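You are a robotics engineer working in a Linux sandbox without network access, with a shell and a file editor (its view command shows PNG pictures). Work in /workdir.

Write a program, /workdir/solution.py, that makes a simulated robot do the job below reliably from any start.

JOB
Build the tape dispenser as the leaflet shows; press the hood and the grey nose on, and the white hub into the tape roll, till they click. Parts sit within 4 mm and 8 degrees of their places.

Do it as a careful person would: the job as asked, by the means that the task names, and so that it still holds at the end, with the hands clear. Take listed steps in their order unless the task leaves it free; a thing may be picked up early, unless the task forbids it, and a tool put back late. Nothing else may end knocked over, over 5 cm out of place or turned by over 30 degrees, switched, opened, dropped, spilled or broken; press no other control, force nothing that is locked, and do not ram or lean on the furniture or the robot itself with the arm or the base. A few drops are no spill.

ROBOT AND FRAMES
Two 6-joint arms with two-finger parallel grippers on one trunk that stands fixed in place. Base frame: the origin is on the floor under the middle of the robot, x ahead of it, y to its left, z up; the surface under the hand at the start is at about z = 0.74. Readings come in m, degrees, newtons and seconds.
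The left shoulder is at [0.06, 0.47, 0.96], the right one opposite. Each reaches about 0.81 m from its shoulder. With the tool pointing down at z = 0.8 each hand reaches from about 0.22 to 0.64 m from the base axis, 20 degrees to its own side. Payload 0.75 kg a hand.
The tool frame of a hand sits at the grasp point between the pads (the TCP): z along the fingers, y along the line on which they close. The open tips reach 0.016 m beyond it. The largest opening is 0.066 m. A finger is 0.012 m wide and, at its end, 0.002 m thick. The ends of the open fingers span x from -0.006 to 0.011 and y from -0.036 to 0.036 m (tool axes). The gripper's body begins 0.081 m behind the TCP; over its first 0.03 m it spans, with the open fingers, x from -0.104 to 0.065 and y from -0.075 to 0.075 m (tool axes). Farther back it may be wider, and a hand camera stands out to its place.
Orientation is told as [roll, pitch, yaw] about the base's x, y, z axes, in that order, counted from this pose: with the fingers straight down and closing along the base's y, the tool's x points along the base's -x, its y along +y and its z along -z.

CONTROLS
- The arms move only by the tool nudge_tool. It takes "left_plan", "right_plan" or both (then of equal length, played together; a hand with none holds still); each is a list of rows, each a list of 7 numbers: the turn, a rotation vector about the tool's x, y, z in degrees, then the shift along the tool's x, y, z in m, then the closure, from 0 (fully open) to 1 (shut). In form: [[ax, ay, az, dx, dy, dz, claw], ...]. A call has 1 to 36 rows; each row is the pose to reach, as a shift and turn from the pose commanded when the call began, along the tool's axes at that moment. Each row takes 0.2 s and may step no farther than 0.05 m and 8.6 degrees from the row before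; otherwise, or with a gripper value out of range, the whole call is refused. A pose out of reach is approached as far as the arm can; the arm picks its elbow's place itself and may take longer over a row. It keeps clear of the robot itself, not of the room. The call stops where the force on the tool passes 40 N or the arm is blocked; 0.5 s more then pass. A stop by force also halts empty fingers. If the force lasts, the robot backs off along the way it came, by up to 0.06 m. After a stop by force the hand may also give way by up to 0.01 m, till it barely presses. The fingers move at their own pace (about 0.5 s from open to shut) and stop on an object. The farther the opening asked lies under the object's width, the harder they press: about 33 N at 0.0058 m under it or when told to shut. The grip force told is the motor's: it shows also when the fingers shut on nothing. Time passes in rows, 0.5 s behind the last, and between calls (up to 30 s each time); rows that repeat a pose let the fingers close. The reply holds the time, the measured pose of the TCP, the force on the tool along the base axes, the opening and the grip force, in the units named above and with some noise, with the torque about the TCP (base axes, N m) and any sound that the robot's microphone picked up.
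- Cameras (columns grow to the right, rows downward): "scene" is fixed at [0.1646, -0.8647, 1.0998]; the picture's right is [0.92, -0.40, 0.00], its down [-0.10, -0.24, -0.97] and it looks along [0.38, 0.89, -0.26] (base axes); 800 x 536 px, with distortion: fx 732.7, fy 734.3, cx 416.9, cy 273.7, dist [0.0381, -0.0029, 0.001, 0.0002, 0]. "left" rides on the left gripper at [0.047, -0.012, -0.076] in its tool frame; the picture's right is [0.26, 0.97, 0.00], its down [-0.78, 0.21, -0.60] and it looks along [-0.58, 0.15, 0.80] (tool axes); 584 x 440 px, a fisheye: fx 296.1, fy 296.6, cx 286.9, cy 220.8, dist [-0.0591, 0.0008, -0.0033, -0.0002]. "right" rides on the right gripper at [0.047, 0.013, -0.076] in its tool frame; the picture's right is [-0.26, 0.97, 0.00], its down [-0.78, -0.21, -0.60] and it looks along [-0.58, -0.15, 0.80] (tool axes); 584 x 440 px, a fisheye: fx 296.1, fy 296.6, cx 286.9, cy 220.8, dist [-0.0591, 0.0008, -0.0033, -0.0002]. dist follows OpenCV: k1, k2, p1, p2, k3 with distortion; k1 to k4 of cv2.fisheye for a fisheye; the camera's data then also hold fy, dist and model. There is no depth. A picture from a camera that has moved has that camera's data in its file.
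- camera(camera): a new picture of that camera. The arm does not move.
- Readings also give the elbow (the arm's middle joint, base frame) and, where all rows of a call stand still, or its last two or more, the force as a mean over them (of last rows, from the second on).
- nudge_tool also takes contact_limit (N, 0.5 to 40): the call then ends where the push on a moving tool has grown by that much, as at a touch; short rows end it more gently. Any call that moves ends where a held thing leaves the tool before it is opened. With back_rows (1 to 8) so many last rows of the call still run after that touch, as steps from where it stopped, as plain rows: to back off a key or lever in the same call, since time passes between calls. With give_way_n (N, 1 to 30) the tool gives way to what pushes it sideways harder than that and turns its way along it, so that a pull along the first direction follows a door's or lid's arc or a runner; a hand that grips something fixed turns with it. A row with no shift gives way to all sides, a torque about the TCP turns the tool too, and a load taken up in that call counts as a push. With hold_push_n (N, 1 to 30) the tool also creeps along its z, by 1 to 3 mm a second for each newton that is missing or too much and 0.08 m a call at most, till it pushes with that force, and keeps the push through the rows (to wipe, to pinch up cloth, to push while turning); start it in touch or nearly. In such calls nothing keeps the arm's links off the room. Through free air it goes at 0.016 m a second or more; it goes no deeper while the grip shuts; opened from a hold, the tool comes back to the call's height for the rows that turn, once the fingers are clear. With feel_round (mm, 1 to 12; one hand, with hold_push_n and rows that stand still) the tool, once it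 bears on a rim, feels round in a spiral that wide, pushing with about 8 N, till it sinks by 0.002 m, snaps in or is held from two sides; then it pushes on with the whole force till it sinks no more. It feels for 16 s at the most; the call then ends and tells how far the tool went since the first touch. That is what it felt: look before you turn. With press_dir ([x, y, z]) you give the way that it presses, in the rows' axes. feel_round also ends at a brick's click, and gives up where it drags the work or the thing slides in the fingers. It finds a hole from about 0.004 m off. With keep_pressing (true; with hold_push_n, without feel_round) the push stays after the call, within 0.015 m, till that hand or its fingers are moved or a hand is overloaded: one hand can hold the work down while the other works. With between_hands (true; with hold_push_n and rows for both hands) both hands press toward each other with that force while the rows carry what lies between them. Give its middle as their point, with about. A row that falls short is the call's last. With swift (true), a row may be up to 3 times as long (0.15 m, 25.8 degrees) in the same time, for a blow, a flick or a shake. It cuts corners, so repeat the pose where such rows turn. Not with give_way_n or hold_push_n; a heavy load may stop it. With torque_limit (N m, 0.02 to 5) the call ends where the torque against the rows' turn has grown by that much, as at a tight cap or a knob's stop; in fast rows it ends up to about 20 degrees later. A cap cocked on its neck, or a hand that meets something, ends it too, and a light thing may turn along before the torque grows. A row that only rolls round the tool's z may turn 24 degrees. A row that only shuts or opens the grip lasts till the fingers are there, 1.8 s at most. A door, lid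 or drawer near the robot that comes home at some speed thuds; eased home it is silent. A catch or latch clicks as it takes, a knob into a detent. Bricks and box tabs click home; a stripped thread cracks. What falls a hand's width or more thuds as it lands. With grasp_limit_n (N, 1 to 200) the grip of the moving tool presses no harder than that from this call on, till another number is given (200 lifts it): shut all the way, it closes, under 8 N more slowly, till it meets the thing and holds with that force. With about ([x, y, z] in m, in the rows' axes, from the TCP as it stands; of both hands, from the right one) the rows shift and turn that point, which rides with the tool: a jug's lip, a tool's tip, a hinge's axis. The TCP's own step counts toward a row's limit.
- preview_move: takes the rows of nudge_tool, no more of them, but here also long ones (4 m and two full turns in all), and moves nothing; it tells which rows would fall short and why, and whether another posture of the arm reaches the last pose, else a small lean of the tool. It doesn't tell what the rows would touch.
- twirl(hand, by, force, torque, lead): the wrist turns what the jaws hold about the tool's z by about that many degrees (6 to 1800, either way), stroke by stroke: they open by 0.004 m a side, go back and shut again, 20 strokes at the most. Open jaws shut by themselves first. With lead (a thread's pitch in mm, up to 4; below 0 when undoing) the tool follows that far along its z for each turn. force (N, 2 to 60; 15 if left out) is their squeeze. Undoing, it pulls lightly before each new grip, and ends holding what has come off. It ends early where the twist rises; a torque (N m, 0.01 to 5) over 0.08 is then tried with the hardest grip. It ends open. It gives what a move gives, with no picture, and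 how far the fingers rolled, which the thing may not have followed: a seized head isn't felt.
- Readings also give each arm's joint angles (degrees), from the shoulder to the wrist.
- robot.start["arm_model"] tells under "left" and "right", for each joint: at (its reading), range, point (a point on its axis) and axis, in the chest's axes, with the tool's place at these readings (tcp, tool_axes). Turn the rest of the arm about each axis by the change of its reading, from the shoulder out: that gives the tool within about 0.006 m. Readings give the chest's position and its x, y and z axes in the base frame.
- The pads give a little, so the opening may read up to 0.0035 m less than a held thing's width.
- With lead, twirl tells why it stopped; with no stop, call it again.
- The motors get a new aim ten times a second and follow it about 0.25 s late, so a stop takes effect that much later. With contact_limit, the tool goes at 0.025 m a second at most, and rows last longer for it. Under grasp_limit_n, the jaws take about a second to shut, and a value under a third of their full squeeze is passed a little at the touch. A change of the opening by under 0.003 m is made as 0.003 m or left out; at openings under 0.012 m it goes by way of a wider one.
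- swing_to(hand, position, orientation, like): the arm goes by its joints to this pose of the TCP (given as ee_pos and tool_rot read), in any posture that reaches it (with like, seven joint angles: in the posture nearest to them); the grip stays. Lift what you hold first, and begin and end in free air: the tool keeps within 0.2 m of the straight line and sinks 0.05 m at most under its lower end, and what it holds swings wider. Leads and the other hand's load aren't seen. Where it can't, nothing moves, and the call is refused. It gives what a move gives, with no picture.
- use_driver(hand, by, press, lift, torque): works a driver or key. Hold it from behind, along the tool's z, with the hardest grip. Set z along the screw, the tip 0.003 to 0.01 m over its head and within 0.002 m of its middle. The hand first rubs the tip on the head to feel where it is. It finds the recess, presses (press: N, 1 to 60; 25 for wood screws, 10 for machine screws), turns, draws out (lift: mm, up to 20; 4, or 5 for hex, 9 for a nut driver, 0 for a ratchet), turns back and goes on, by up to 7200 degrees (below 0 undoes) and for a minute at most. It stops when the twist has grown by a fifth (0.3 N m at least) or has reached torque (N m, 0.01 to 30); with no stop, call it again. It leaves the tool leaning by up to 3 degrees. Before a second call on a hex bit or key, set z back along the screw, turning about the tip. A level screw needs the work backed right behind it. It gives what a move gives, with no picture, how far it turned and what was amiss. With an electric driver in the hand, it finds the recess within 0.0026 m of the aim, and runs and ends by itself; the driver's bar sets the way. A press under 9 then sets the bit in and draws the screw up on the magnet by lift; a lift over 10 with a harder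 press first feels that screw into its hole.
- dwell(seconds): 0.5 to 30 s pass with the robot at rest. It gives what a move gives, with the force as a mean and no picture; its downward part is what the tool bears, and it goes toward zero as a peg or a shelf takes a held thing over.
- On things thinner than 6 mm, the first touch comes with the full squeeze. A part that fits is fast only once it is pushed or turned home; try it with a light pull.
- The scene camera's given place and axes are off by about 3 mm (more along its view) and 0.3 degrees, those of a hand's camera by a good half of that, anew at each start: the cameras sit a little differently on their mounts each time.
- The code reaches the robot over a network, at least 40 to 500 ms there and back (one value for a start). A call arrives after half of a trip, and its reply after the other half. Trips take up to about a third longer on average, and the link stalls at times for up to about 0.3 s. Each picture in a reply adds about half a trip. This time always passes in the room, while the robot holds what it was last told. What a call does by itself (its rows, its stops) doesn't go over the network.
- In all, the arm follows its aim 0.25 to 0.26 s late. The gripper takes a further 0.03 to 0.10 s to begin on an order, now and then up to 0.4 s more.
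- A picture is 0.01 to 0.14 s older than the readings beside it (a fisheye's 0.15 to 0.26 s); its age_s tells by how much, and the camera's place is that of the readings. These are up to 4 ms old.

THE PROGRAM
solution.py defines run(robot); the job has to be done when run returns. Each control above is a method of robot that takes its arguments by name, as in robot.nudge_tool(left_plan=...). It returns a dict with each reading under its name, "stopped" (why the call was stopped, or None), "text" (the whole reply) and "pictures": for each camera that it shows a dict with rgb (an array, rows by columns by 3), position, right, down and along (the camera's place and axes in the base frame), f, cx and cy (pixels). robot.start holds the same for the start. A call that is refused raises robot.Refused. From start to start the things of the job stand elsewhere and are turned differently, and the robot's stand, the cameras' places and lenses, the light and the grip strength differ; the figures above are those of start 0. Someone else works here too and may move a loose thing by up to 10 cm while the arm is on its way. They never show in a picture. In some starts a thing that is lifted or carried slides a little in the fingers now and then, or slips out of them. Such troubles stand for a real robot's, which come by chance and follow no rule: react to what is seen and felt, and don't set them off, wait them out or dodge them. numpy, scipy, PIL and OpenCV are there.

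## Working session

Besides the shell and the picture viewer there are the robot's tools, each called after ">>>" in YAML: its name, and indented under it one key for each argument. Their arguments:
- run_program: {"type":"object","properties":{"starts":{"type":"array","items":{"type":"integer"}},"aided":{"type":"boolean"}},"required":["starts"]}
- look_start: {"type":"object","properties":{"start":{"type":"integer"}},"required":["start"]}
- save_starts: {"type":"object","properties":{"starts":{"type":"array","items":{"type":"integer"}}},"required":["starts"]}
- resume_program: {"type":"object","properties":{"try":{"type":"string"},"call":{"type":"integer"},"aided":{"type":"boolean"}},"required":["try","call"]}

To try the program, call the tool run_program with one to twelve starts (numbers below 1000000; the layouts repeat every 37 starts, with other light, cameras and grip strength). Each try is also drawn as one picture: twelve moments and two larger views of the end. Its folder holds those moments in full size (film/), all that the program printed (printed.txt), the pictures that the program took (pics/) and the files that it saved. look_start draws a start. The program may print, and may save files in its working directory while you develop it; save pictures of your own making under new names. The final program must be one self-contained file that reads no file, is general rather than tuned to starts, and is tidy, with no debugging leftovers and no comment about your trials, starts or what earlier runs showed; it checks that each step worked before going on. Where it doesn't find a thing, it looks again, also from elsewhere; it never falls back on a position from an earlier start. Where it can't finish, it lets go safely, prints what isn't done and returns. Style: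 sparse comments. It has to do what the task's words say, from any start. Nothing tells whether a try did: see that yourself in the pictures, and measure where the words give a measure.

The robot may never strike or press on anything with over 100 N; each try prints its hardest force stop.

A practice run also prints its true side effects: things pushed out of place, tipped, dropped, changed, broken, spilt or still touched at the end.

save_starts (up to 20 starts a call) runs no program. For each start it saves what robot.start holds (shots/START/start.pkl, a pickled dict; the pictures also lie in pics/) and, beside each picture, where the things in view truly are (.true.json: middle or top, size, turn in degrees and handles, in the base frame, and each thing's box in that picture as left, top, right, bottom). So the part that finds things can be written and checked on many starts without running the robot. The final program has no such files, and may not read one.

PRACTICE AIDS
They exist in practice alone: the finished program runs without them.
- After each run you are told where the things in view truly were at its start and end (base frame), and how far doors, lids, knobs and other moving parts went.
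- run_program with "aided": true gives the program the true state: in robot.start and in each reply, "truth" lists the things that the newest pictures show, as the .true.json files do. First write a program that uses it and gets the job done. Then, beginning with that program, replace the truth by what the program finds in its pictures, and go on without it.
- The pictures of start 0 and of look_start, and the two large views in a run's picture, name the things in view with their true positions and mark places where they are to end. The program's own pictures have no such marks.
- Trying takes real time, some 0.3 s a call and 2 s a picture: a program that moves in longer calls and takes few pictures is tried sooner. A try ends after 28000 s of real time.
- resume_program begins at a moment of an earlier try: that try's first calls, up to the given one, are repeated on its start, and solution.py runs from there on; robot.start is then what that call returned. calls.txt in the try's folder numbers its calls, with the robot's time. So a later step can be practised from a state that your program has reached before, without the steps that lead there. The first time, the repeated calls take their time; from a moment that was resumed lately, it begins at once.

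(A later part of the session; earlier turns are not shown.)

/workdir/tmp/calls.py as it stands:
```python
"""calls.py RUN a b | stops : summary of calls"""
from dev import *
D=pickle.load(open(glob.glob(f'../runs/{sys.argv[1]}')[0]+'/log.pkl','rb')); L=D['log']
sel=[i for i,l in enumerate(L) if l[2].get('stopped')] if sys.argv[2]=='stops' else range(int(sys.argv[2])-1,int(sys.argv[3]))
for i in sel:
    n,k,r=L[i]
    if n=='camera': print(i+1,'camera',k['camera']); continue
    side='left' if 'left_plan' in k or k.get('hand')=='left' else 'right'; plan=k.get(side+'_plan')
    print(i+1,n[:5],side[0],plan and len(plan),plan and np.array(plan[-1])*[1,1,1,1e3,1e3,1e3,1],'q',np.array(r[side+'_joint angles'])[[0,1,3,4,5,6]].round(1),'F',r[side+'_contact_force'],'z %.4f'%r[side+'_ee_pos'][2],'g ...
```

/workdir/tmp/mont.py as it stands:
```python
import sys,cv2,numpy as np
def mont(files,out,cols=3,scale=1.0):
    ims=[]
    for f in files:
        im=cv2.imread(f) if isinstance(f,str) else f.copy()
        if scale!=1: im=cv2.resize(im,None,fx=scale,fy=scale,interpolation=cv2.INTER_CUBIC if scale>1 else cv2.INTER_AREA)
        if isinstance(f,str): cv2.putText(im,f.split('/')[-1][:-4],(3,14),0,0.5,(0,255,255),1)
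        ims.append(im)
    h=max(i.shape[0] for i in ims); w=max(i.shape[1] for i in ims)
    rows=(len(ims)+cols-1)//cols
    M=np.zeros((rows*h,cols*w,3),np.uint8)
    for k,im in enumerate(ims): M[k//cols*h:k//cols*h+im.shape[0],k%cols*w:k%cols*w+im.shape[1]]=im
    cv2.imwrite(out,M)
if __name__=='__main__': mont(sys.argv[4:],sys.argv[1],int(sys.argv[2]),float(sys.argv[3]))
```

```bash
cd /workdir && cat runs/014_start10/trace.txt | cut -c1-170
```

```text
#5/p1 survey left 0.17 0.449 1
#8/p2 survey left 0.106 0.313 1
#10/p3 survey left 0.089 0.241 1
#13/p4 survey left 0.056 0.168 1
#15/p5 survey left 0.042 0.13 1
#18/p6 survey left 0.033 0.097 1
#18/p6 hood candidates [(np.float64(0.85), 0.6, array([-128., -141.,   21.])), (np.float64(-0.62), 0.18, array([ 200., -114.,   12.])), (np.float64(-1.19), 0.14, array([ 
#18/p6 weight candidates [(np.float64(1.33), 0.83, array([  53., -138.,   18.])), (np.float64(1.37), 0.83, array([ 95., -68.,  18.])), (np.float64(0.22), 0.18, array([  1
#18/p6 weight candidates [(np.float64(1.33), 0.83, array([  53., -138.,   18.])), (np.float64(0.22), 0.18, array([  12., -369.,   11.])), (np.float64(0.09), 0.15, array([
#18/p6 nose candidates [(np.float64(1.14), 0.48, array([  12., -372.,    3.])), (np.float64(0.99), 0.53, array([  15., -383.,   -1.])), (np.float64(0.51), 0.18, array([-1
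#26/p8  inspect weight 2 (np.float64(1.42), 0.85, 342, array([ 0.02,  0.08,  0.19, -0.01,  0.02,  0.08]))
#26/p8 weight route 1.0 0 [('right', 40, False, 'seat', 20)]
#32/p9   confirm 0.95 104 [ 0.07 -0.07  0.62  0.03  0.09 -0.1 ] loc 0.74
#35/p10   at grasp [-1.   -1.67  0.4   0.3  -0.07 -0.13]
#39/p11   at grasp [-0.4  -1.09  0.37  0.32 -0.15 -0.06]
#41/p12   grip 0.79 120 SLID [-1.06  0.19  0.56 -3.54 -2.15 -1.55] loc 0.72 gap 0.0396
#43/p13   grip 0.8 120  [ 0.02  0.   -0.01  0.02  0.03 -0.02] loc 0.75 gap 0.0396
#43/p13 weight route 0.8 1 [('right', 40, False, 'seat', 22)]
#47/p14   grip 0.78 125 SLID [-0.53  0.2   2.44  1.18  2.31  0.41] loc 0.62 gap 0.0396
#49/p15   grip 0.7 120  [-0.25 -0.32  0.52 -0.17 -0.01  0.02] loc 0.58 gap 0.0396
#49/p15   hover [-1.99  0.23 17.95  0.14 -0.24 -0.05] foot [1.93 0.29] servo [-0.79 -0.01  0.06]
#51/p16   grip 0.71 119  [-0.08 -0.03  0.27 -0.14 -0.01  0.06] loc 0.59 gap 0.0396
#51/p16   hover [-1.6  -0.49 16.22 -0.18  0.28 -0.16] foot [1.73 0.61] servo [-0.36 -0.31 -1.19]
#53/p17   grip 0.75 118  [-0.01  0.    0.34 -0.18  0.06  0.21] loc 0.61 gap 0.0396
#53/p17   hover [-1.02  0.44 18.02 -0.    0.11 -0.11] foot [1.08 0.48] servo [-0.15  0.07 -0.28]
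#54/p17   sunk [ 0.79 -0.56 10.19  0.1  -0.11 -0.02] [3.9 4.1 3.2] 
#55/p17   sunk [ 0.61 -0.11  0.5  -0.05 -0.11 -0.28] [ 0.7 -2.1  6.7] 
#58/p18   confirm 0.68 106 [-0.38 -0.1  -0.45  0.09 -0.05  1.04] loc 0.61
#58/p18  seated [ 0.14  0.83 -0.45  0.09 -0.05  1.01] False
#66/p20  inspect weight 2 (np.float64(1.42), 0.91, 295, array([ -0.28,   0.24,   0.36,  -0.05,   0.03, 179.88]))
#66/p20 weight route 0.5 0 [('right', 40, False, 'seat', 10)]
#71/p21   confirm 0.87 143 [ 0.04  0.05  0.2  -0.12 -0.18  0.22] loc 0.64
#74/p22   at grasp [-1.    0.16  0.15 -0.12 -0.12  0.23]
#76/p23   grip 0.76 177  [-0.4  -0.18  0.42 -0.48  0.48 -0.32] loc 0.61 gap 0.0396
#78/p24   grip 0.76 177  [-0.03  0.01 -0.01 -0.01 -0.09  0.04] loc 0.62 gap 0.0396
#78/p24 weight route 0.3 1 [('right', 40, False, 'seat', 9)]
#83/p25   grip 0.79 175  [-0.11 -0.23  0.2  -0.06  0.06  0.02] loc 0.66 gap 0.0396
#85/p26   grip 0.69 175  [-0.06 -0.04  0.09 -0.04  0.1  -0.01] loc 0.68 gap 0.0396
#85/p26   hover [-0.62 -0.48 18.34  0.05  0.01  0.23] foot [0.68 0.54] servo [ 0.21 -0.57 -0.04]
#86/p26   sunk [ 0.24 -0.61  8.76 -0.11  0.    0.05] [-0.4 -1.6  2.5] 
#87/p26   sunk [ 0.72 -0.28 -0.54  0.06 -0.13 -0.14] [3.6 2.3 3.6] 
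#90/p27   confirm 0.58 118 [-0.06  0.27 -0.64  0.11 -0.12  0.87] loc 0.64
#90/p27  seated [ 0.03  0.29 -0.64  0.11 -0.12  0.77] False
#96/p29  inspect hood 2 (np.float64(0.86), 0.61, 825, array([-0.  , -0.05,  0.  , -0.06, -0.02, -0.3 ]))
#96/p29 hood route 0.6 0 [('right', 48, False, 'seat', 10)]
#100/p30   confirm 0.74 392 [ 0.    0.02 -0.4   0.04  0.04  0.19] loc 0.69
#103/p31   at grasp [ 0.88 -0.36  0.77 -0.    0.18  0.2 ]
#105/p32   grip 0.64 490  [-0.74 -0.08 -1.68 -0.07  0.08  0.04] loc 0.71 gap 0.0464
#107/p33   grip 0.62 490  [-0.03  0.   -0.02  0.   -0.04  0.  ] loc 0.76 gap 0.0464
#107/p33 hood route 0.4 1 [('right', 48, False, 'seat', 10)]
#111/p34   grip 0.63 488  [-0.09 -0.05  0.03  0.09 -0.08  0.02] loc 0.64 gap 0.0464
#113/p35   grip 0.61 486  [-0.02 -0.01  0.02  0.02 -0.01 -0.02] loc 0.65 gap 0.0464
#113/p35   hover [-1.08 -0.4  22.48 -0.05 -0.01 -0.05] foot [1.11 0.43] servo [-0.2  -0.16  0.31]
#115/p36   grip 0.61 489  [-0.03 -0.   -0.01  0.02 -0.04 -0.01] loc 0.65 gap 0.0464
#115/p36   hover [-0.12  0.18 23.91  0.05 -0.07  0.07] foot [0.13 0.23] servo [0.81 0.29 1.46]
#116/p36   sunk [ 0.64  0.23 13.25  0.02 -0.09 -0.14] [4.8 2.7 4.5] 
#117/p36   sunk [ 0.7   0.43  1.39  0.3  -0.05 -0.03] [6.8  4.59 8.7 ] 
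#118/p36   press 3.5 [ 5.8   4.79 10.2 ] [ -0.16 -58.16  44.45] 
#119/p36   press 7.0 [-1.9 -2.8 13.2] [ -0.25 -58.16  44.26] 
#120/p36   press 10.5 [ 6.3   5.09 16.  ] [ -0.35 -58.43  44.28] 
#121/p36   press 14.0 [-2.  -3.3 17.6] [ -0.49 -58.73  44.25] 
#122/p36   press 17.5 [ 6.2   3.69 19.7 ] [ -0.31 -58.83  43.93] 
#123/p36   press 21.0 [14.11 11.59 21.  ] [ -0.09 -58.85  43.22] snap
#127/p37   confirm 0.61 440 [-0.18  0.01 -0.03 -0.06  0.73 -0.43] loc 0.64
#127/p37  seated [-0.13  0.09 -0.03 -0.06  0.73 -0.46] True
#136/p39  inspect nose 2 (np.float64(1.45), 0.58, 336, array([ 0.52, -3.65, -3.55, 88.33, 17.56,  6.07]))
#136/p39 nose route 5.3 0 [('right', 25, False, 'seat', 70)]
#138/p40   confirm 0.55 115 [-0.24  0.99  0.21 -0.02  0.04  0.01] loc 0.69
#141/p41   at grasp [ 1.2  -1.55  0.53  0.22  0.27 -0.2 ]
#145/p42   at grasp [ 1.01 -0.93  0.69  0.28  0.02  0.17]
#147/p43   grip 0.6 147 SLID [-3.55 -0.85  5.56 -1.18  4.61 -0.13] loc 0.61 gap 0.0244
#149/p44   grip 0.58 215  [-0.11  0.13  0.09 -0.1  -0.43 -0.08] loc 0.68 gap 0.0244
#149/p44 nose route 4.0 1 [('right', 25, False, 'seat', 74)]
#154/p45   grip 0.63 134 SLID [ 1.8   0.23 -4.34  4.5  -0.83  1.67] loc 0.63 gap 0.0244
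#156/p46   grip 0.62 176  [-0.05  0.03  0.02 -0.02 -0.3   0.07] loc 0.58 gap 0.0244
#156/p46   hover [-1.18 -0.44 15.14  0.1   0.26 -0.2 ] foot [1.27 0.46] servo [-1.33 -0.54  0.11]
#158/p47   grip 0.6 159  [ 0.08  0.04 -0.11 -0.02 -0.24  0.1 ] loc 0.58 gap 0.0244
#158/p47   hover [-0.56 -0.05 15.3   0.11  0.14 -0.07] foot [0.6  0.04] servo [-0.66 -0.43  0.06]
#159/p47   sunk [ 0.28  0.47  9.01  0.36 -0.02 -0.09] [-12.91  -8.59  11.2 ] 
#160/p47   sunk [ 2.06  1.68  0.37  1.53 -0.73 -0.49] [-3.89 -2.91 13.24] 
#161/p47   sunk [ 1.8   0.8   4.87 -0.01 -0.41 -0.24] [ 15.01   7.89 -11.5 ] 
#162/p47   press 3.5 [10.81  7.89 -7.9 ] [  0.04 -83.77  71.03] 
#163/p47   press 7.0 [14.01  9.49 -6.4 ] [  0.07 -83.63  69.1 ] 
#164/p47   press 10.5 [11.31  7.99 -2.  ] [  0.37 -83.48  68.09] 
#165/p47   press 14.0 [11.11  8.69  1.6 ] [  0.45 -83.32  68.08] 
#166/p47   press 17.5 [13.91 10.29  5.6 ] [  0.26 -83.31  67.9 ] 
#167/p47   press 21.0 [11.71 11.59  9.4 ] [  0.21 -83.49  66.77] snap
#171/p48   confirm 0.55 149 [ 0.01 -0.07  0.18  0.5  -0.38  0.4 ] loc 0.66
#171/p48  seated [ 0.05 -0.04  0.18  0.5  -0.38  0.45] True
#171/p48 roller route 1.9 0 [('right', 14, False, 'seat', 10)]
#176/p49   confirm 0.68 70 [-0.14 -0.1  -0.43 -0.    0.2  -0.28] loc 0.68
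#179/p50   at grasp [-0.45 -2.34  0.    0.29 -0.16 -0.09]
#183/p51   at grasp [-1.11  0.16  1.45  0.19 -0.25 -0.18]
#185/p52   grip 0.45 100  [-0.45 -0.21 -0.17 -0.15  0.14  0.48] loc 0.59 gap 0.0126
#187/p53   grip 0.51 94 SLID [ 0.08  0.06  0.24 -0.2  -3.44 -1.07] loc 0.67 gap 0.0126
#187/p53 roller route 0.5 1 [('right', 14, False, 'seat', 13)]
#191/p54   grip 0.53 96  [-0.05 -0.02  0.03  0.01  0.05 -0.1 ] loc 0.67 gap 0.0126
#193/p55   grip 0.51 93  [-0.13 -0.04  0.06 -0.02  0.06  0.04] loc 0.67 gap 0.0126
#193/p55   hover [ 0.14  2.22 14.15 -0.   -0.53  0.18] foot [0.21 2.26] servo [0.99 1.4  1.71]
#195/p56   grip 0.55 93  [-0.03 -0.03  0.09 -0.    0.03  0.  ] loc 0.65 gap 0.0126
#195/p56   hover [-1.45  0.54 12.35  0.    0.04  0.16] foot [1.47 0.57] servo [-0.72 -0.21 -0.12]
#196/p56   sunk [-0.32 -0.51  4.25 -0.   -0.12 -0.17] [3.9 4.6 5.5] 
#197/p56   sunk [ 0.25 -0.29  1.17  0.    0.17 -0.17] [-15.52 -20.39   0.8 ] 
#200/p57   confirm 0.68 71 [ 0.03  0.12 -0.27  0.    0.17  0.04] loc 0.64
#200/p57  seated [-0.13  0.36 -0.27  0.    0.17  0.02] False
#200/p57 side plate route 0.2 0 [('left', 6, False, 'seat', 20)]
#204/p58   confirm 0.58 181 [-0.11 -0.03 -0.49 -0.13 -0.06 -0.08] loc 0.68
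#207/p59   at grasp [ 0.7  -1.11  0.04  0.15  0.09  0.46]
#209/p60   grip 0.51 148  [ 0.08  0.42  0.35 -0.55  0.4  -0.49] loc 0.73 gap 0.0054
#211/p61   grip 0.62 181  [-0.04 -0.13 -0.06  0.44 -0.07  0.32] loc 0.7 gap 0.0054
#211/p61 side plate route 0.1 1 [('left', 6, False, 'seat', 20)]
#215/p62   grip 0.42 180  [-0.03 -0.01 -0.12  0.02 -0.08 -0.12] loc 0.64 gap 0.0054
#217/p63   grip 0.48 182  [-0.11  0.05  0.08  0.13 -0.14 -0.06] loc 0.67 gap 0.0054
#217/p63   hover [ 2.97  0.66 18.31  0.44  0.03  0.28] foot [3.15 0.99] servo [2.62 1.11 0.78]
#219/p64   grip 0.47 182  [ 0.03 -0.04 -0.16  0.01 -0.05  0.11] loc 0.67 gap 0.0054
#219/p64   hover [ 2.19 -0.2  18.57  0.07 -0.17  0.17] foot [2.43 0.16] servo [ 1.17 -0.01 -0.32]
#221/p65   grip 0.45 183  [-0.08  0.04  0.05  0.09 -0.04  0.09] loc 0.65 gap 0.0054
#221/p65   hover [ 1.17  0.08 18.71  0.37 -0.31 -0.  ] foot [1.39 0.35] servo [0.19 0.72 0.06]
#223/p66   grip 0.44 185  [-0.03  0.03  0.26  0.02  0.07  0.16] loc 0.66 gap 0.0054
#223/p66   hover [ 0.82 -0.25 18.42 -0.07 -0.1  -0.25] foot [1.06 0.31] servo [ 0.18  0.48 -0.04]
#225/p67   grip 0.45 185  [-0.   -0.08 -0.1   0.03 -0.08 -0.04] loc 0.64 gap 0.0054
#225/p67   hover [ 1.17 -0.73 18.98  0.21  0.02  0.2 ] foot [1.3  0.59] servo [ 0.39 -0.06  0.48]
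#227/p68   grip 0.45 184  [ 0.04  0.02 -0.06  0.    0.06  0.1 ] loc 0.67 gap 0.0054
#227/p68   hover [ 0.56 -0.43 19.19  0.05  0.06 -0.44] foot [0.83 0.42] servo [-0.18  0.16  0.5 ]
#228/p68   sunk [ 0.32 -0.43 12.78 -0.35 -0.04  0.  ] [-1.8 -0.1  6.7] 
#229/p68   sunk [ 2.47 -0.73 12.29 -0.85 -0.29  0.54] [-2.09  6.   17.  ] 
#232/p69   confirm 0.55 193 [-1.3   0.11 -0.5   0.09 -2.71 -0.43] loc 0.57
#232/p69  seated [-1.92  0.44 -0.5   0.08 -2.71 -0.11] False
#232/p69 side plate route 0.4 0 [('left', 6, False, 'seat', 30)]
#236/p70   confirm 0.61 181 [-0.07  0.19 -0.67  0.27 -0.05 -0.13] loc 0.66
#239/p71   at grasp [-1.46  1.98  1.64 -0.37 -0.28 -0.04]
#243/p72   at grasp [-0.09  1.13  1.2  -0.16 -0.18 -0.32]
#245/p73   grip 0.44 158  [ 0.16  0.22 -0.24  0.73  0.27  0.27] loc 0.69 gap 0.0054
#247/p74   grip 0.52 186  [-0.14 -0.11  0.15  0.16  0.09  0.01] loc 0.69 gap 0.0054
#247/p74 side plate route 0.3 1 [('left', 6, False, 'seat', 29)]
#251/p75   grip 0.52 186  [ 0.09  0.07 -0.04 -0.33  0.16 -0.03] loc 0.55 gap 0.0054
#253/p76   grip 0.49 185  [ 0.04 -0.    0.02 -0.09  0.01  0.03] loc 0.49 gap 0.0054
#253/p76   hover [ 0.58 -1.65 20.14 -0.05  0.01 -0.92] foot [1.21 1.74] servo [-0.52 -0.95  1.34]
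#255/p77   grip 0.49 185  [-0.05 -0.    0.05 -0.05 -0.03 -0.04] loc 0.5 gap 0.0054
#255/p77   hover [ 0.32 -0.35 18.43  0.12 -0.01 -0.1 ] foot [0.4  0.27] servo [-0.24  0.4   0.15]
#256/p77   sunk [ 0.52  0.39  9.79 -0.11 -0.01 -0.1 ] [ 3.3 -2.9  4.8] 
#257/p77   sunk [ 0.15  1.02  1.01  0.01 -0.03 -0.05] [-2.6  2.1  3.8] 
#260/p78   confirm 0.55 189 [-0.02  0.2  -0.54  0.23 -0.17 -0.55] loc 0.51
#260/p78  seated [ 0.13  0.55 -0.54  0.23 -0.17 -0.4 ] False
#267/p80  inspect tape roll 2 (np.float64(0.98), 0.79, 850, array([-0.04,  0.05,  0.17, -0.04, -0.1 ,  0.  ]))
#267/p80 hub route 0.2 0 [('left', 6, False, 'seat', 0)]
#269/p81   confirm 0.81 213 [-0.09 -0.06 -0.14 -0.51 -0.19 -0.  ] loc 0.63
#272/p82   at grasp [ 0.6   0.51  0.69 -0.03 -0.01 -0.37]
Trying again, as the fingers missed the hub.
#273/p82 TROUBLE the fingers missed the hub
#279/p84  inspect hub 2 (np.float64(1.01), 0.69, 652, array([ 0.08, -0.05,  0.03,  0.17,  0.56, 90.  ]))
#279/p84 hub route 0.2 0 [('left', 6, False, 'seat', 0)]
#282/p85   confirm 0.82 215 [ 0.04  0.02 -0.11 -0.31 -0.6   0.  ] loc 0.71
#285/p86   at grasp [-0.14  0.18 -0.05 -0.05 -0.03 -0.07]
#287/p87   grip 0.81 188  [ 0.05  0.15 -0.58 -0.3  -0.04  0.03] loc 0.58 gap 0.0046
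#289/p88   grip 0.79 185  [-0.03 -0.06 -0.06  0.12 -0.05  0.  ] loc 0.59 gap 0.0046
#289/p88 hub route 0.2 1 [('left', 6, False, 'seat', 0)]
#294/p89   grip 0.79 186  [-0.06 -0.09 -0.1   0.1  -0.02 -0.  ] loc 0.64 gap 0.0046
#296/p90   grip 0.8 190  [-0.03  0.02 -0.04  0.07 -0.02 -0.02] loc 0.63 gap 0.0046
#296/p90   hover [ 0.35  0.27 16.15  0.11  0.2   0.  ] foot [0.25 0.33] servo [-0.27 -0.21 -0.36]
#297/p90   sunk [-1.58  0.31  6.61  0.18  0.2   0.  ] [ 2.8 -1.7  5. ] 
#298/p90   sunk [-0.6   0.2   1.19 -0.03  0.02 -0.  ] [ 1.3 -2.7 11.3] 
#299/p90   press 3.5 [-2.7  0.7 13.5] [-119.87  211.05   62.62] 
#300/p90   press 7.0 [ 1.1 -2.8 17.9] [-119.74  211.17   62.4 ] 
#301/p90   press 10.5 [ 1.8 -3.9 18.9] [-119.83  211.28   62.4 ] 
#302/p90   press 14.0 [ 0.6 -3.7 20.5] [-120.4   211.77   61.51] snap
#306/p91   confirm 0.73 210 [-0.15  0.21  0.12  0.5   0.14  0.  ] loc 0.56
#306/p91  seated [-0.15  0.21  0.12  0.5   0.14  0.  ] True
#306/p91 hub with the roll route 6.2 0 [('left', 6, False, 'air', 50), ('right', 17, False, 'seat', 40)]
#308/p92   confirm 0.75 391 [ 0.05  0.13  0.36  0.45 -0.18  0.  ] loc 0.62
#311/p93   at grasp [ 0.65 -0.78  0.44 -0.08 -0.14  0.48]
#313/p94   grip 0.78 352  [ 0.16  0.06 -0.47  0.18  0.67  0.22] loc 0.62 gap 0.0046
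#315/p95   grip 0.77 357  [ 0.16  0.14 -0.08 -0.14  0.11 -0.  ] loc 0.6 gap 0.0046
#315/p95 hub with the roll route 6.2 1 [('left', 6, False, 'air', 49), ('right', 17, False, 'seat', 40)]
#319/p96   grip 0.71 292  [ 0.15 -0.03  0.45  0.11 -0.15  0.01] loc 0.5 gap 0.0046
#321/p97   passing 0.69 324 [ 0.82  3.46 -1.75  0.22  0.   -0.08] loc 0.66
#323/p98   passing 0.73 381 [ 0.75  0.88  1.86 -0.2  -0.25 -0.29] loc 0.62
#325/p99   passing 0.63 405 [-0.39  0.88  0.29 -0.26  0.07  0.28] loc 0.62
#329/p100   grip 0.58 403  [ 0.17  0.24 -0.29 -0.04 -0.14 -0.09] loc 0.61 gap 0.0164
#330/p100 hub with the roll route 0.4 1 [('right', 17, False, 'seat', 40)]
#334/p101   grip 0.7 405  [-1.95  0.16 -0.56  0.36 -0.49 -0.09] loc 0.61 gap 0.0164
#336/p102   grip 0.72 404  [-0.02 -0.01 -0.02  0.06 -0.02  0.03] loc 0.62 gap 0.0164
#336/p102   hover [-0.56  1.21 19.61  0.   -0.13  0.13] foot [0.48 1.23] servo [0.1  0.84 1.92]
#338/p103   grip 0.7 404  [ 0.02  0.02 -0.01 -0.01 -0.01 -0.03] loc 0.63 gap 0.0164
#338/p103   hover [-1.16  0.32 19.24 -0.    0.07  0.23] foot [1.26 0.34] servo [ 0.07 -0.14  0.99]
#340/p104   grip 0.72 405  [-0.   -0.02 -0.    0.04 -0.01  0.03] loc 0.63 gap 0.0164
#340/p104   hover [-0.14  0.82 18.79 -0.    0.29  0.12] foot [0.39 0.84] servo [0.47 0.56 0.68]
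#341/p104   sunk [ 0.73 -0.12  9.04  0.   -0.21 -0.05] [4.  2.5 5.2] 
#342/p104   sunk [ 0.19 -0.51 -0.21  0.   -0.24 -0.13] [ 0.7 -1.5  5.4] 
#345/p105   confirm 0.75 358 [-0.37 -0.21 -0.01 -0.    0.49  0.18] loc 0.65
#345/p105  seated [-0.78 -0.32 -0.01 -0.    0.49  0.22] False
#349/p107  review hood 0.62 440 [-0.2   0.43  0.49 -0.17  0.01 -0.  ]
#349/p107  review nose 0.5 228 [ 0.38  0.26 -0.19  0.04 -0.99  0.55]
#349/p107  review roller 0.66 85 [-0.37  0.49  0.41  0.    0.48  0.18]
#349/p107  review side plate 0.67 197 [ 0.35  0.29 -0.59  0.12 -0.23 -0.06]
#349/p107  review side plate 0.73 123 [ 0.17  0.31  0.42 -0.49 -0.11 -0.01]
#349/p107  review hub with the roll 0.59 597 [-0.82 -0.24 -0.21  0.   -0.13  0.45]
The tape dispenser is built.
```

```bash
cd /workdir/tmp && python3 calls.py 014_start10 226 232 200; python3 calls.py 014_start10 272 276; python3 calls.py 014_start10 286 287;  python3 calls.py 014_start10 158 168 200
```

```text
226 nudge l 7 [-0.04  0.08  0.15 -0.01  0.17  0.12  1.  ] q [ 46.7  43.4  69.   14.2  53.1 123.9] F [1.3, -2.5, 4.1] z 0.8343 gap 0.0054  
227 camera left
228 nudge l 3 [ 0.09 -0.09 -0.3  -3.47  0.45  8.74  1.  ] q [ 46.7  43.8  69.6  14.5  51.7 123.9] F [-1.8, -0.1, 6.7] z 0.8279 gap 0.0054  
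229 nudge l 4 [-0.05 -0.15  0.66 -0.99  3.55 10.08  1.  ] q [ 46.5  43.8  69.9  14.8  50.9 123.9] F [-2.1, 6.0, 17.0] z 0.8274 gap 0.0056  
230 nudge l 3 [0.   0.   0.   0.   0.   0.   0.79] q [ 46.8  45.   70.   14.4  50.2 123.9] F [3.9, -2.2, 5.3] z 0.8149 gap 0.0144  
231 nudge l 5 [  2.16   1.5   -0.45  15.36 -11.65 -62.79   0.79] q [ 46.3  41.1  69.5  13.5  54.8 125.2] F [-1.1, 1.1, -7.0] z 0.8524 gap 0.0144  
232 camera left
272 camera left
273 nudge l 3 [0. 0. 0. 0. 0. 0. 1.] q [ 58.4  40.5  78.2  -3.   59.9 -35.4] F [-3.8, 6.3, 1.5] z 0.8057 gap 0.0124  
274 nudge l 3 [0.   0.   0.   0.   0.   0.   0.69] q [ 58.4  40.5  78.2  -3.1  59.9 -35.3] F [-3.9, 7.1, 1.9] z 0.8056 gap 0.0204  
275 nudge l 5 [ -1.48  -1.79  -0.31  -4.26   6.61 -55.57   0.69] q [ 58.5  37.5  76.7  -3.1  64.9 -35.3] F [-0.1, 2.0, -7.3] z 0.8394 gap 0.0204  
276 nudge l 15 [ -8.4    0.1  -87.84 -10.7  -37.04  -0.12   0.  ] q [ 65.6  36.9  77.8 -11.2  66.2  62.9] F [6.9, -13.6, -4.9] z 0.8422 gap 0.0658  
286 nudge l 3 [0. 0. 0. 0. 0. 0. 1.] q [57.9 40.  78.9 -3.2 59.6 74. ] F [-0.6, 0.6, 6.9] z 0.8069 gap 0.0046  
287 camera left
158 camera right
159 nudge r 3 [ 0.03  0.02 -0.07  8.16 -0.84  2.9   1.  ] q [  25.5   46.4   96.7   92.5   64.  -138.9] F [-12.9, -8.6, 11.2] z 0.8183 gap 0.0244  
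160 nudge r 3 [0. 0. 0. 0. 0. 0. 1.] q [  25.5   48.3   96.3   94.6   64.7 -141.7] F [-3.1, -1.7, 1.9] z 0.8096 gap 0.0244  stopped in row 3 (right hand): it sank and bears again, or is held from two sides; the commanded pose is now the measured one
161 nudge r 3 [  0.16   1.63  -0.48 -14.58  -1.44  -5.9    1.  ] q [  25.6   46.9   96.5   92.8   63.5 -139.5] F [15.0, 7.9, -11.5] z 0.8143 gap 0.0244  
162 nudge r 2 [0.04 1.04 0.33 7.17 1.13 0.7  1.  ] q [  25.7   46.7   96.8   92.8   62.9 -139.5] F [10.8, 7.9, -7.9] z 0.8128 gap 0.0244  
163 nudge r 2 [0.04 1.04 0.32 7.14 1.16 0.74 1.  ] q [  25.8   46.7   96.9   92.6   62.2 -139.5] F [14.0, 9.5, -6.4] z 0.8109 gap 0.0244  
164 nudge r 2 [0.03 1.04 0.32 7.12 1.2  0.79 1.  ] q [  25.9   46.6   96.9   92.3   61.6 -139.1] F [11.3, 8.0, -2.0] z 0.8099 gap 0.0244  
165 nudge r 2 [0.02 1.04 0.31 7.1  1.23 0.84 1.  ] q [  26.    46.2   97.    91.8   60.9 -139.1] F [11.1, 8.7, 1.6] z 0.8099 gap 0.0244  
166 nudge r 2 [0.02 1.04 0.3  7.07 1.26 0.88 1.  ] q [  26.1   46.    97.4   92.2   60.4 -139.4] F [13.9, 10.3, 5.6] z 0.8098 gap 0.0244  
167 nudge r 2 [0.01 1.04 0.29 7.05 1.29 0.93 1.  ] q [  26.2   45.9   97.5   92.1   59.9 -138.9] F [11.7, 11.6, 9.4] z 0.8087 gap 0.0244 snap 
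168 nudge r 2 [ -0.15  -6.25  -1.87 -42.38  -6.48  -7.58   1.  ] q [  25.7   45.9   97.3   91.7   62.2 -139. ] F [-12.6, -3.1, -3.3] z 0.8142 gap 0.0246  
```

```bash
cd /workdir/tmp && cat rp.py; cat dev.py | head -80
```

```text
"""replay(run, program=None): replays a run offline with that run's own solution.py (or current src + program); LOOKS holds every hand picture"""
from dev import *
import io,contextlib
def replay(run,program=None,stop=None,quiet=True):
    R=Replay(run,stop); G={'__name__':'x'}
    code=open(R.dir+'/solution.py').read() if program is None else ''.join(open(f).read() for f in sorted(glob.glob('/workdir/src/*.py'))+['/workdir/tmp/rec.py',program])
    exec(compile(code,'sol','exec'),G); G['Recorder'].save=lambda s,**k:None
    LOOKS=[]; B=G['Bench']; old=B.locate
    def locate(self,arm,view,*a,**k):
        G['bench']=self; guess=view.pose; r=old(self,arm,view,*a,**k); LOOKS.append(types.SimpleNamespace(view=view,things=self.things(),others=self.clutter(arm),arm=arm,n=R.n,guess=guess,q=arm.q,held=arm.held)); return r
    B.locate=locate
    try:
        with contextlib.redirect_stdout(io.StringIO() if quiet else sys.stdout): G['run'](R)
    except EndOfLog: pass
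    except Exception as e: print('replay error',repr(e))
    return G,LOOKS
def look_at_call(LOOKS,n): return min(LOOKS,key=lambda l:abs(l.n-n))
def overlay(l,scale=1.5,crop=None):
    v=l.view; im=show(v,l.things,l.others,scale=scale,crop=None)
    if l.held:
        h=v.hiding; v.hiding=h[:2]; c=Contour(v,[(h[2][0],v.pose@h[2][1])],l.things,2.5); v.hiding=h
        for p in (c.uv if c.count else []): cv2.circle(im,tuple(int(t) for t in ((p+0.5)*scale-0.5)*16),12,(0,255,255),-1,cv2.LINE_AA,4)
    if crop: x0,y0,x1,y1=[int(t*scale) for t in crop]; im=im[y0:y1,x0:x1]
    cv2.putText(im,f'#{l.n}',(3,14),0,0.5,(255,255,255)); return im
if __name__=='__main__':
    ns=[int(a) for a in sys.argv[2:]]; G,L=replay(sys.argv[1],stop=max(ns)+1); ims=[overlay(look_at_call(L,n),1.4 if len(ns)<3 else 1) for n in ns]
    w=2 if len(ims)<5 else 3
    ims+=[ims[0]*0]*(-len(ims)%w if len(ims)>1 else 0); cv2.imwrite('/workdir/tmp/o.png',np.vstack([np.hstack(ims[i:i+w]) for i in range(0,len(ims),w)]))
import sys,json,glob,pickle,os,types,time
os.environ["OMP_NUM_THREADS"]=os.environ["OPENBLAS_NUM_THREADS"]="1"
import numpy as np,cv2; cv2.setNumThreads(1)
sys.path.insert(0,'/workdir/tmp')
from mont import mont
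for f in sorted(glob.glob('/workdir/src/*.py')):
    exec(compile(open(f).read(),f,'exec'),globals())
MOVES=[]
def trace(*a): print(*a)
np.set_printoptions(precision=2,suppress=True,linewidth=170)
def loadpic(f):
    c=json.load(open(f[:-4]+'.json')); c['rgb']=cv2.imread(f)[...,::-1]; return c
def show(view,things,others=(),scale=2,step=3,crop=None,gamma=0.8,sup=True):
    im=(255*(view.rgb[...,::-1]/255.)**gamma).astype(np.uint8)
    im=cv2.resize(im,None,fx=scale,fy=scale,interpolation=cv2.INTER_CUBIC)
    c=Contour(view,things,others,step)
    if c.count:
        off,mer=c.find(3); s=(mer*np.exp(-0.5*off**2/(c.noise[:,None]**2+0.09))).max(1)
        for p,k in zip(c.uv,s):
            q=((p+0.5)*scale-0.5)*16
            cv2.circle(im,(int(q[0]),int(q[1])),14 if scale>1.5 else 8,(0,255,0) if k>0.3 else (0,0,255),-1,cv2.LINE_AA,4)
        if crop=='auto':
            lo=c.uv.min(0);hi=c.uv.max(0);m=(lo+hi)/2;h=max(hi-lo)/2+12; crop=(m[0]-h,m[1]-h,m[0]+h,m[1]+h)
    if crop is not None and not isinstance(crop,str):
        x0,y0,x1,y1=[max(0,int(v*scale)) for v in crop]; im=im[y0:y1,x0:x1]
    return np.ascontiguousarray(im)
def fmt(s): return np.r_[np.asarray(s)[:3]*1e3,np.degrees(np.asarray(s)[3:])]
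def plot(series,w=420,h=260,title=''):
    im=np.full((h,w,3),255,np.uint8)
    xs=np.concatenate([s[0] for s in series]); ys=np.concatenate([s[1] for s in series])
    x0,x1,y0,y1=xs.min(),xs.max(),ys.min(),ys.max()
    f=lambda x,y:(int(20+(x-x0)/(x1-x0+1e-9)*(w-30)),int(h-15-(y-y0)/(y1-y0+1e-9)*(h-40)))
    if y0<0<y1: cv2.line(im,f(x0,0),f(x1,0),(200,200,200))
    for s,col in zip(series,[(255,0,0),(0,0,255),(0,150,0),(200,0,200),(0,150,200),(0,0,0)]*3):
        P=[f(*p) for p in zip(s[0],s[1])]
        for p in P: cv2.circle(im,p,2,col,-1)
        if len(s)>2: cv2.polylines(im,[np.array(P)],False,col)
    cv2.putText(im,f'{title} x[{x0:.2f},{x1:.2f}] y[{y0:.2f},{y1:.2f}]',(3,14),0,0.45,(0,0,0)); return im
class EndOfLog(BaseException): pass
class Replay:
    class Refused(Exception): pass
    def __init__(self,run,stop=None):
        self.dir=glob.glob(f'/workdir/runs/{run}')[0]; D=self.D=pickle.load(open(self.dir+'/log.pkl','rb')); self.start=D['start']; self.log=D['log']; self.n=0; self.stop=stop
        self.files={c:sorted(glob.glob(f'{self.dir}/pics/*_{c}.png'),key=lambda f:int(f.split('/')[-1].split('_')[0])) for c in('scene','left','right')}; self.fill(self.start,0)
    def fill(self,r,n):
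        for c,p in r.get('pictures',{}).items(): p['rgb']=cv2.imread(self.files[c].pop(0))[...,::-1]
    def __getattr__(self,name):
        def call(**kw):
            if self.n>=len(self.log) or self.n==self.stop: raise EndOfLog
            nm,k,r=self.log[self.n]; self.n+=1
            if nm!=name: print('replay diverged at',self.n,nm,name); raise EndOfLog
            r=dict(r,pictures={c:dict(p) for c,p in r.get('pictures',{}).items()}); self.fill(r,self.n); return r
        return call
```

```bash
cd /workdir/tmp && python3 calls.py 014_start16 36 50 300; python3 calls.py 014_start16 74 81 40; echo; python3 calls.py 014_start0 stops 0 30; echo;  python3 calls.py 014_start23 stops 0 30
```

```text
36 nudge r 5 [-0.04 -0.01 -0.01  6.13 -0.59 14.01  0.42] q [ 32.1  65.5  48.5  38.6  18.  -31. ] F [-20.5, -11.1, 8.3] z 0.7875 gap 0.0381  
37 camera right
38 nudge r 3 [0. 0. 0. 0. 0. 0. 1.] q [ 32.1  65.6  48.1  38.6  18.6 -31. ] F [-20.3, -10.1, 8.1] z 0.7872 gap 0.0235  
39 camera right
40 nudge r 5 [ -0.51  -2.99  -0.41 -63.79  16.31 -42.76   1.  ] q [ 32.1  65.   48.   35.   20.3 -27.2] F [3.6, 2.3, -0.4] z 0.7896 gap 0.0235  stopped in row 5 (right hand): the force on the tool passed its limit at 40 N (the readings are from after the stop); the commanded pose is now the measured one
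41 nudge r 3 [0. 0. 0. 0. 0. 0. 1.] q [ 32.1  65.1  48.   35.1  20.3 -27.2] F [2.4, 0.7, -0.2] z 0.7894 gap 0.0235  
42 nudge r 5 [ -0.58  -4.31  -0.47 -68.98  17.23 -46.27   1.  ] q [ 32.1  65.   48.3  35.3  20.3 -26.7] F [1.4, 0.3, 0.0] z 0.7889 gap 0.0235  stopped in row 4 (right hand): the force on the tool passed its limit at 40 N (the readings are from after the stop); the commanded pose is now the measured one
43 swing r None None q [ 32.1  65.   48.3  35.3  20.2 -26.8] F [0.1, -0.7, 7.2] z 0.7888 gap 0.0235  
44 nudge r 9 [  -1.66  -13.71   -2.81 -148.08   38.21  -99.05    1.  ] q [ 32.   64.7  48.4  34.2  20.8 -25.4] F [-13.3, -6.6, 1.7] z 0.7891 gap 0.0235  stopped in row 4 (right hand): the force on the tool passed its limit at 40 N (the readings are from after the stop); the commanded pose is now the measured one
45 nudge r 3 [0. 0. 0. 0. 0. 0. 1.] q [ 32.   64.8  48.4  34.4  20.7 -25.9] F [4.6, 2.7, 0.1] z 0.7891 gap 0.0235  
46 nudge r 5 [ -0.64  -4.3   -0.76 -68.29  18.47 -46.76   1.  ] q [ 32.   64.4  48.9  34.6  20.7 -26.1] F [-1.3, -0.8, 0.4] z 0.7894 gap 0.0235  stopped in row 4 (right hand): the force on the tool passed its limit at 40 N (the readings are from after the stop); the commanded pose is now the measured one
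47 swing r None None q [ 32.   64.5  48.9  34.5  20.7 -25.7] F [-1.6, -1.0, 7.4] z 0.7893 gap 0.0235  
48 nudge r 9 [  -1.62  -13.75   -2.85 -146.95   38.26 -100.72    1.  ] q [ 32.   64.3  49.   34.4  20.9 -26.5] F [4.3, 2.2, -0.6] z 0.7904 gap 0.0235  stopped in row 5 (right hand): the force on the tool passed its limit at 40 N (the readings are from after the stop); the commanded pose is now the measured one
49 nudge r 3 [0. 0. 0. 0. 0. 0. 1.] q [ 32.   64.3  49.1  34.6  20.8 -26.8] F [8.7, 4.1, -1.9] z 0.7903 gap 0.0235  
50 nudge r 5 [ -0.45  -4.39  -0.49 -68.21  16.9  -46.97   1.  ] q [ 32.   64.2  49.1  33.6  21.  -25.2] F [3.3, 1.4, 0.2] z 0.7899 gap 0.0235  stopped in row 4 (right hand): the force on the tool passed its limit at 40 N (the readings are from after the stop); the commanded pose is now the measured one
74 nudge r 5 [ -0.52  -4.17  -0.54 -62.15  17.19 -50.91   1.  ] q [ 31.6  59.9  52.9  28.6  25.3 -20.7] F [-1.9, -0.8, -1.5] z 0.8033 gap 0.0235  stopped in row 4 (right hand): the force
75 swing r None None q [ 31.6  60.4  52.9  28.5  25.4 -20.6] F [1.5, 1.5, 3.3] z 0.7971 gap 0.0235  
76 nudge r 9 [  -1.3   -13.28   -2.78 -129.1    34.97 -106.7     1.  ] q [ 31.6  59.4  53.1  28.7  25.6 -21.4] F [11.2, 7.1, -1.7] z 0.8074 gap 0.0235  stopped in row 6 (right hand): the force
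77 nudge r 3 [0. 0. 0. 0. 0. 0. 1.] q [ 31.6  59.4  53.2  28.8  25.6 -21.5] F [5.8, 3.0, -1.2] z 0.8066 gap 0.0235  
78 nudge r 5 [ -0.64  -5.12  -0.81 -69.5   18.19 -54.23   1.  ] q [ 31.6  59.   52.8  26.8  27.4 -19.1] F [2.9, 1.9, 0.8] z 0.8104 gap 0.0235  stopped in row 5 (right hand): the force
79 swing r None None q [ 31.6  59.7  52.9  26.7  27.5 -19. ] F [4.0, 2.4, 1.2] z 0.8009 gap 0.0235  
80 nudge r 9 [  -1.16  -12.97   -2.75 -122.58   33.59 -106.96    1.  ] q [ 31.6  49.6  53.1  26.5  27.9 -19.1] F [21.1, 11.8, -7.3] z 0.9230 gap 0.0235  
81 nudge r 30 [ 33.98 -24.03  17.27  48.2   94.88 -51.87   1.  ] q [ 56.4  43.1  73.5 -87.5  49.5 119.9] F [15.2, 20.6, -8.5] z 0.9400 gap 0.0235  

37 nudge r 5 [ -0.43  -2.63   0.86 -65.31  -2.15 -39.96   1.  ] q [ 44.2  67.4  44.6 -52.7  29.4  62.5] F [-5.9, -7.7, 1.7] z 0.7882 gap 0.0236  stopped in row 5 (right hand):
39 nudge r 5 [ -0.66  -3.73   1.12 -70.94  -2.51 -43.24   1.  ] q [ 44.2  67.2  44.7 -52.4  29.7  61.5] F [5.1, 4.8, -0.6] z 0.7892 gap 0.0236  stopped in row 4 (right hand):
41 nudge r 6 [  -1.9    -8.11    3.58 -101.53   -1.37  -56.97    1.  ] q [ 44.2  67.1  44.8 -52.5  29.8  62. ] F [5.3, 3.0, -1.6] z 0.7900 gap 0.0236  stopped in row 4 (right hand):
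43 nudge r 5 [ -0.6   -3.64   1.01 -70.06  -3.07 -43.11   1.  ] q [ 44.2  66.8  44.9 -50.6  30.7  59.3] F [-5.4, -6.3, 2.4] z 0.7891 gap 0.0236  stopped in row 5 (right hand):
45 nudge r 6 [ -1.86  -8.06   3.57 -99.45  -2.79 -58.19   1.  ] q [ 44.2  66.6  45.1 -50.7  31.   59.6] F [-9.3, -10.5, 1.8] z 0.7903 gap 0.0236  stopped in row 4 (right hand):
47 nudge r 5 [ -0.63  -3.7    1.15 -69.33  -4.45 -44.77   1.  ] q [ 44.2  66.4  45.1 -49.6  31.6  58.2] F [6.4, 5.5, -1.8] z 0.7907 gap 0.0236  stopped in row 4 (right hand):
49 nudge r 6 [ -1.87  -7.98   3.56 -97.61  -3.3  -58.8    1.  ] q [ 44.2  65.9  45.6 -49.5  31.4  58.4] F [1.0, -1.1, -0.1] z 0.7939 gap 0.0236  stopped in row 5 (right hand):
51 nudge r 5 [ -0.66  -3.6    1.12 -68.43  -4.35 -45.38   1.  ] q [ 44.2  65.7  45.4 -47.   33.1  55.1] F [-0.8, -2.1, 0.6] z 0.7921 gap 0.0236  stopped in row 5 (right hand):
53 nudge r 6 [ -1.81  -7.8    3.49 -93.22  -4.97 -59.58   1.  ] q [ 44.2  63.8  46.2 -47.3  33.   55.9] F [-2.0, -3.9, 1.7] z 0.8099 gap 0.0236  stopped in row 5 (right hand):
56 nudge r 6 [ -1.76  -7.21   3.25 -86.45  -3.67 -54.88   1.  ] q [ 44.2  64.5  46.4 -47.3  33.2  56.2] F [1.5, 1.2, -0.6] z 0.7997 gap 0.0236  stopped in row 5 (right hand):
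58 nudge r 5 [ -0.58  -3.56   1.15 -66.39  -5.62 -46.78   1.  ] q [ 44.2  64.2  46.4 -45.9  34.7  54.2] F [2.8, 1.6, -0.9] z 0.7994 gap 0.0236  stopped in row 5 (right hand):
60 nudge r 6 [ -1.82  -7.39   3.4  -86.89  -5.44 -58.28   1.  ] q [ 44.3  63.2  46.7 -45.2  34.9  54.1] F [-12.0, -11.7, 2.4] z 0.8083 gap 0.0236  stopped in row 5 (right hand):
63 nudge r 6 [ -1.87  -7.25   3.32 -84.87  -4.54 -57.73   1.  ] q [ 44.3  62.3  47.2 -44.9  34.9  53.9] F [-5.1, -6.3, 0.3] z 0.8156 gap 0.0236  stopped in row 6 (right hand):
66 nudge r 6 [ -1.87  -7.19   3.28 -83.72  -4.43 -57.61   1.  ] q [ 44.3  60.7  48.  -44.6  34.9  54.3] F [-8.4, -10.0, 1.0] z 0.8294 gap 0.0236  stopped in row 5 (right hand):
78 nudge r 3 [0. 0. 0. 0. 0. 0. 1.] q [ 49.8  46.4  83.9 -77.1  41.3 109.5] F [-3.9, -1.7, 3.8] z 0.8100 gap 0.0236  stopped in row 3 (right hand):

37 nudge r 5 [  1.48  -3.    -1.17 -67.28  -6.04 -41.54   1.  ] q [ 27.2  67.3  45.3  58.4  36.7 -79. ] F [-7.4, -2.9, 1.5] z 0.7864 gap 0.0237  stopped in row 5 (right hand):
39 nudge r 5 [  1.82  -3.69  -1.54 -71.23  -6.45 -43.79   1.  ] q [ 27.2  67.1  45.6  58.3  36.6 -78.1] F [-12.8, -6.3, 2.0] z 0.7864 gap 0.0237  stopped in row 4 (right hand):
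41 nudge r 9 [   5.28  -11.     -7.2  -151.31  -12.07  -92.63    1.  ] q [ 27.2  66.8  45.9  57.7  36.7 -78.2] F [-11.2, -5.7, 2.2] z 0.7872 gap 0.0237  stopped in row 5 (right hand):
43 nudge r 5 [  1.69  -3.7   -1.55 -70.6   -5.79 -44.19   1.  ] q [ 27.2  66.6  46.3  58.   36.7 -77.8] F [-9.4, -4.6, 1.3] z 0.7866 gap 0.0237  stopped in row 4 (right hand):
45 nudge r 9 [   5.24  -10.94   -7.12 -149.38  -11.3   -92.66    1.  ] q [ 27.2  66.1  46.6  56.8  36.8 -77.2] F [-9.1, -5.7, 1.5] z 0.7886 gap 0.0237  stopped in row 6 (right hand):
47 nudge r 5 [  1.69  -3.7   -1.53 -70.1   -5.37 -44.84   1.  ] q [ 27.2  65.9  47.2  56.8  36.9 -76.7] F [-5.4, -3.1, 2.5] z 0.7872 gap 0.0237  stopped in row 4 (right hand):
49 nudge r 9 [   5.39  -11.03   -7.18 -149.    -10.7   -95.56    1.  ] q [ 27.2  65.6  47.6  56.4  36.9 -77.1] F [-12.0, -6.0, 3.0] z 0.7879 gap 0.0237  stopped in row 4 (right hand):
51 nudge r 5 [  1.73  -3.69  -1.58 -69.29  -5.3  -45.3    1.  ] q [ 27.2  65.4  47.8  55.8  37.2 -76. ] F [-8.8, -4.7, 1.0] z 0.7875 gap 0.0237  stopped in row 4 (right hand):
53 nudge r 9 [   5.45  -11.     -7.11 -147.06  -10.29  -96.76    1.  ] q [ 27.2  64.9  48.2  55.1  37.2 -75.8] F [1.9, 0.7, -0.8] z 0.7893 gap 0.0237  stopped in row 5 (right hand):
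55 nudge r 5 [  1.59  -3.69  -1.52 -68.44  -4.5  -45.99   1.  ] q [ 27.2  64.8  48.2  54.1  37.5 -74.3] F [1.3, -0.3, -0.8] z 0.7893 gap 0.0237  stopped in row 4 (right hand):
57 nudge r 9 [   5.4   -10.84   -6.87 -142.44   -9.6   -96.79    1.  ] q [ 27.2  64.   49.2  54.2  37.4 -75.2] F [-5.6, -2.7, -0.8] z 0.7917 gap 0.0237  stopped in row 5 (right hand):
59 nudge r 5 [  1.74  -3.67  -1.49 -67.35  -4.7  -46.8    1.  ] q [ 27.2  63.8  49.3  53.8  37.7 -74.1] F [-2.6, -1.3, -1.1] z 0.7931 gap 0.0237  stopped in row 4 (right hand):
61 nudge r 9 [   5.42  -10.74   -6.84 -140.21   -8.95  -97.01    1.  ] q [ 27.2  63.9  49.5  53.   37.8 -73.9] F [-11.4, -5.6, 1.4] z 0.7891 gap 0.0237  stopped in row 4 (right hand):
63 nudge r 5 [  1.74  -3.68  -1.48 -66.82  -4.03 -47.65   1.  ] q [ 27.2  63.6  49.5  52.6  38.1 -73.1] F [0.9, -0.2, 0.2] z 0.7912 gap 0.0237  stopped in row 4 (right hand):
65 nudge r 9 [   5.47  -10.67   -6.73 -137.74   -8.87  -97.84    1.  ] q [ 27.2  63.   50.   52.1  38.  -73.4] F [-5.1, -1.9, 0.2] z 0.7942 gap 0.0237  stopped in row 5 (right hand):
67 nudge r 5 [  1.8   -3.57  -1.46 -66.04  -4.51 -48.14   1.  ] q [ 27.2  62.7  50.1  50.9  38.8 -71.2] F [-2.0, -1.3, 0.6] z 0.7955 gap 0.0237  stopped in row 5 (right hand):
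69 nudge r 9 [   5.48  -10.57   -6.63 -133.86   -7.11  -99.24    1.  ] q [ 27.2  62.   50.3  50.4  38.9 -71.4] F [7.2, 4.0, -1.9] z 0.8017 gap 0.0237  stopped in row 5 (right hand):
71 nudge r 5 [  1.73  -3.57  -1.61 -64.81  -3.41 -48.85   1.  ] q [ 27.2  61.5  50.5  49.9  39.2 -71. ] F [9.4, 4.0, -1.3] z 0.8050 gap 0.0237  stopped in row 4 (right hand):
73 nudge r 9 [   5.64  -10.48   -6.56 -131.75   -8.12 -100.25    1.  ] q [ 27.2  61.8  51.2  49.3  39.3 -71. ] F [-6.2, -2.5, 1.4] z 0.7959 gap 0.0237  stopped in row 4 (right hand):
75 nudge r 5 [  1.83  -3.64  -1.44 -63.95  -3.63 -49.92   1.  ] q [ 27.2  61.3  51.6  49.4  39.3 -70.7] F [-3.8, -2.6, 0.1] z 0.7996 gap 0.0237  stopped in row 4 (right hand):
86 nudge r 3 [0. 0. 0. 0. 0. 0. 1.] q [ 57.3  63.9  50.3 -61.8  48.7  90.7] F [-2.7, -4.3, 0.8] z 0.7962 gap 0.0237  stopped in row 3 (right hand):
147 nudge l 4 [ 0.71  0.51  0.54 -0.39 -3.92  4.48  1.  ] q [31.9 59.5 51.  39.7 52.8 98.9] F [0.0, 0.3, 2.7] z 0.7989 gap 0.0397  stopped in row 4 (left hand): 
```

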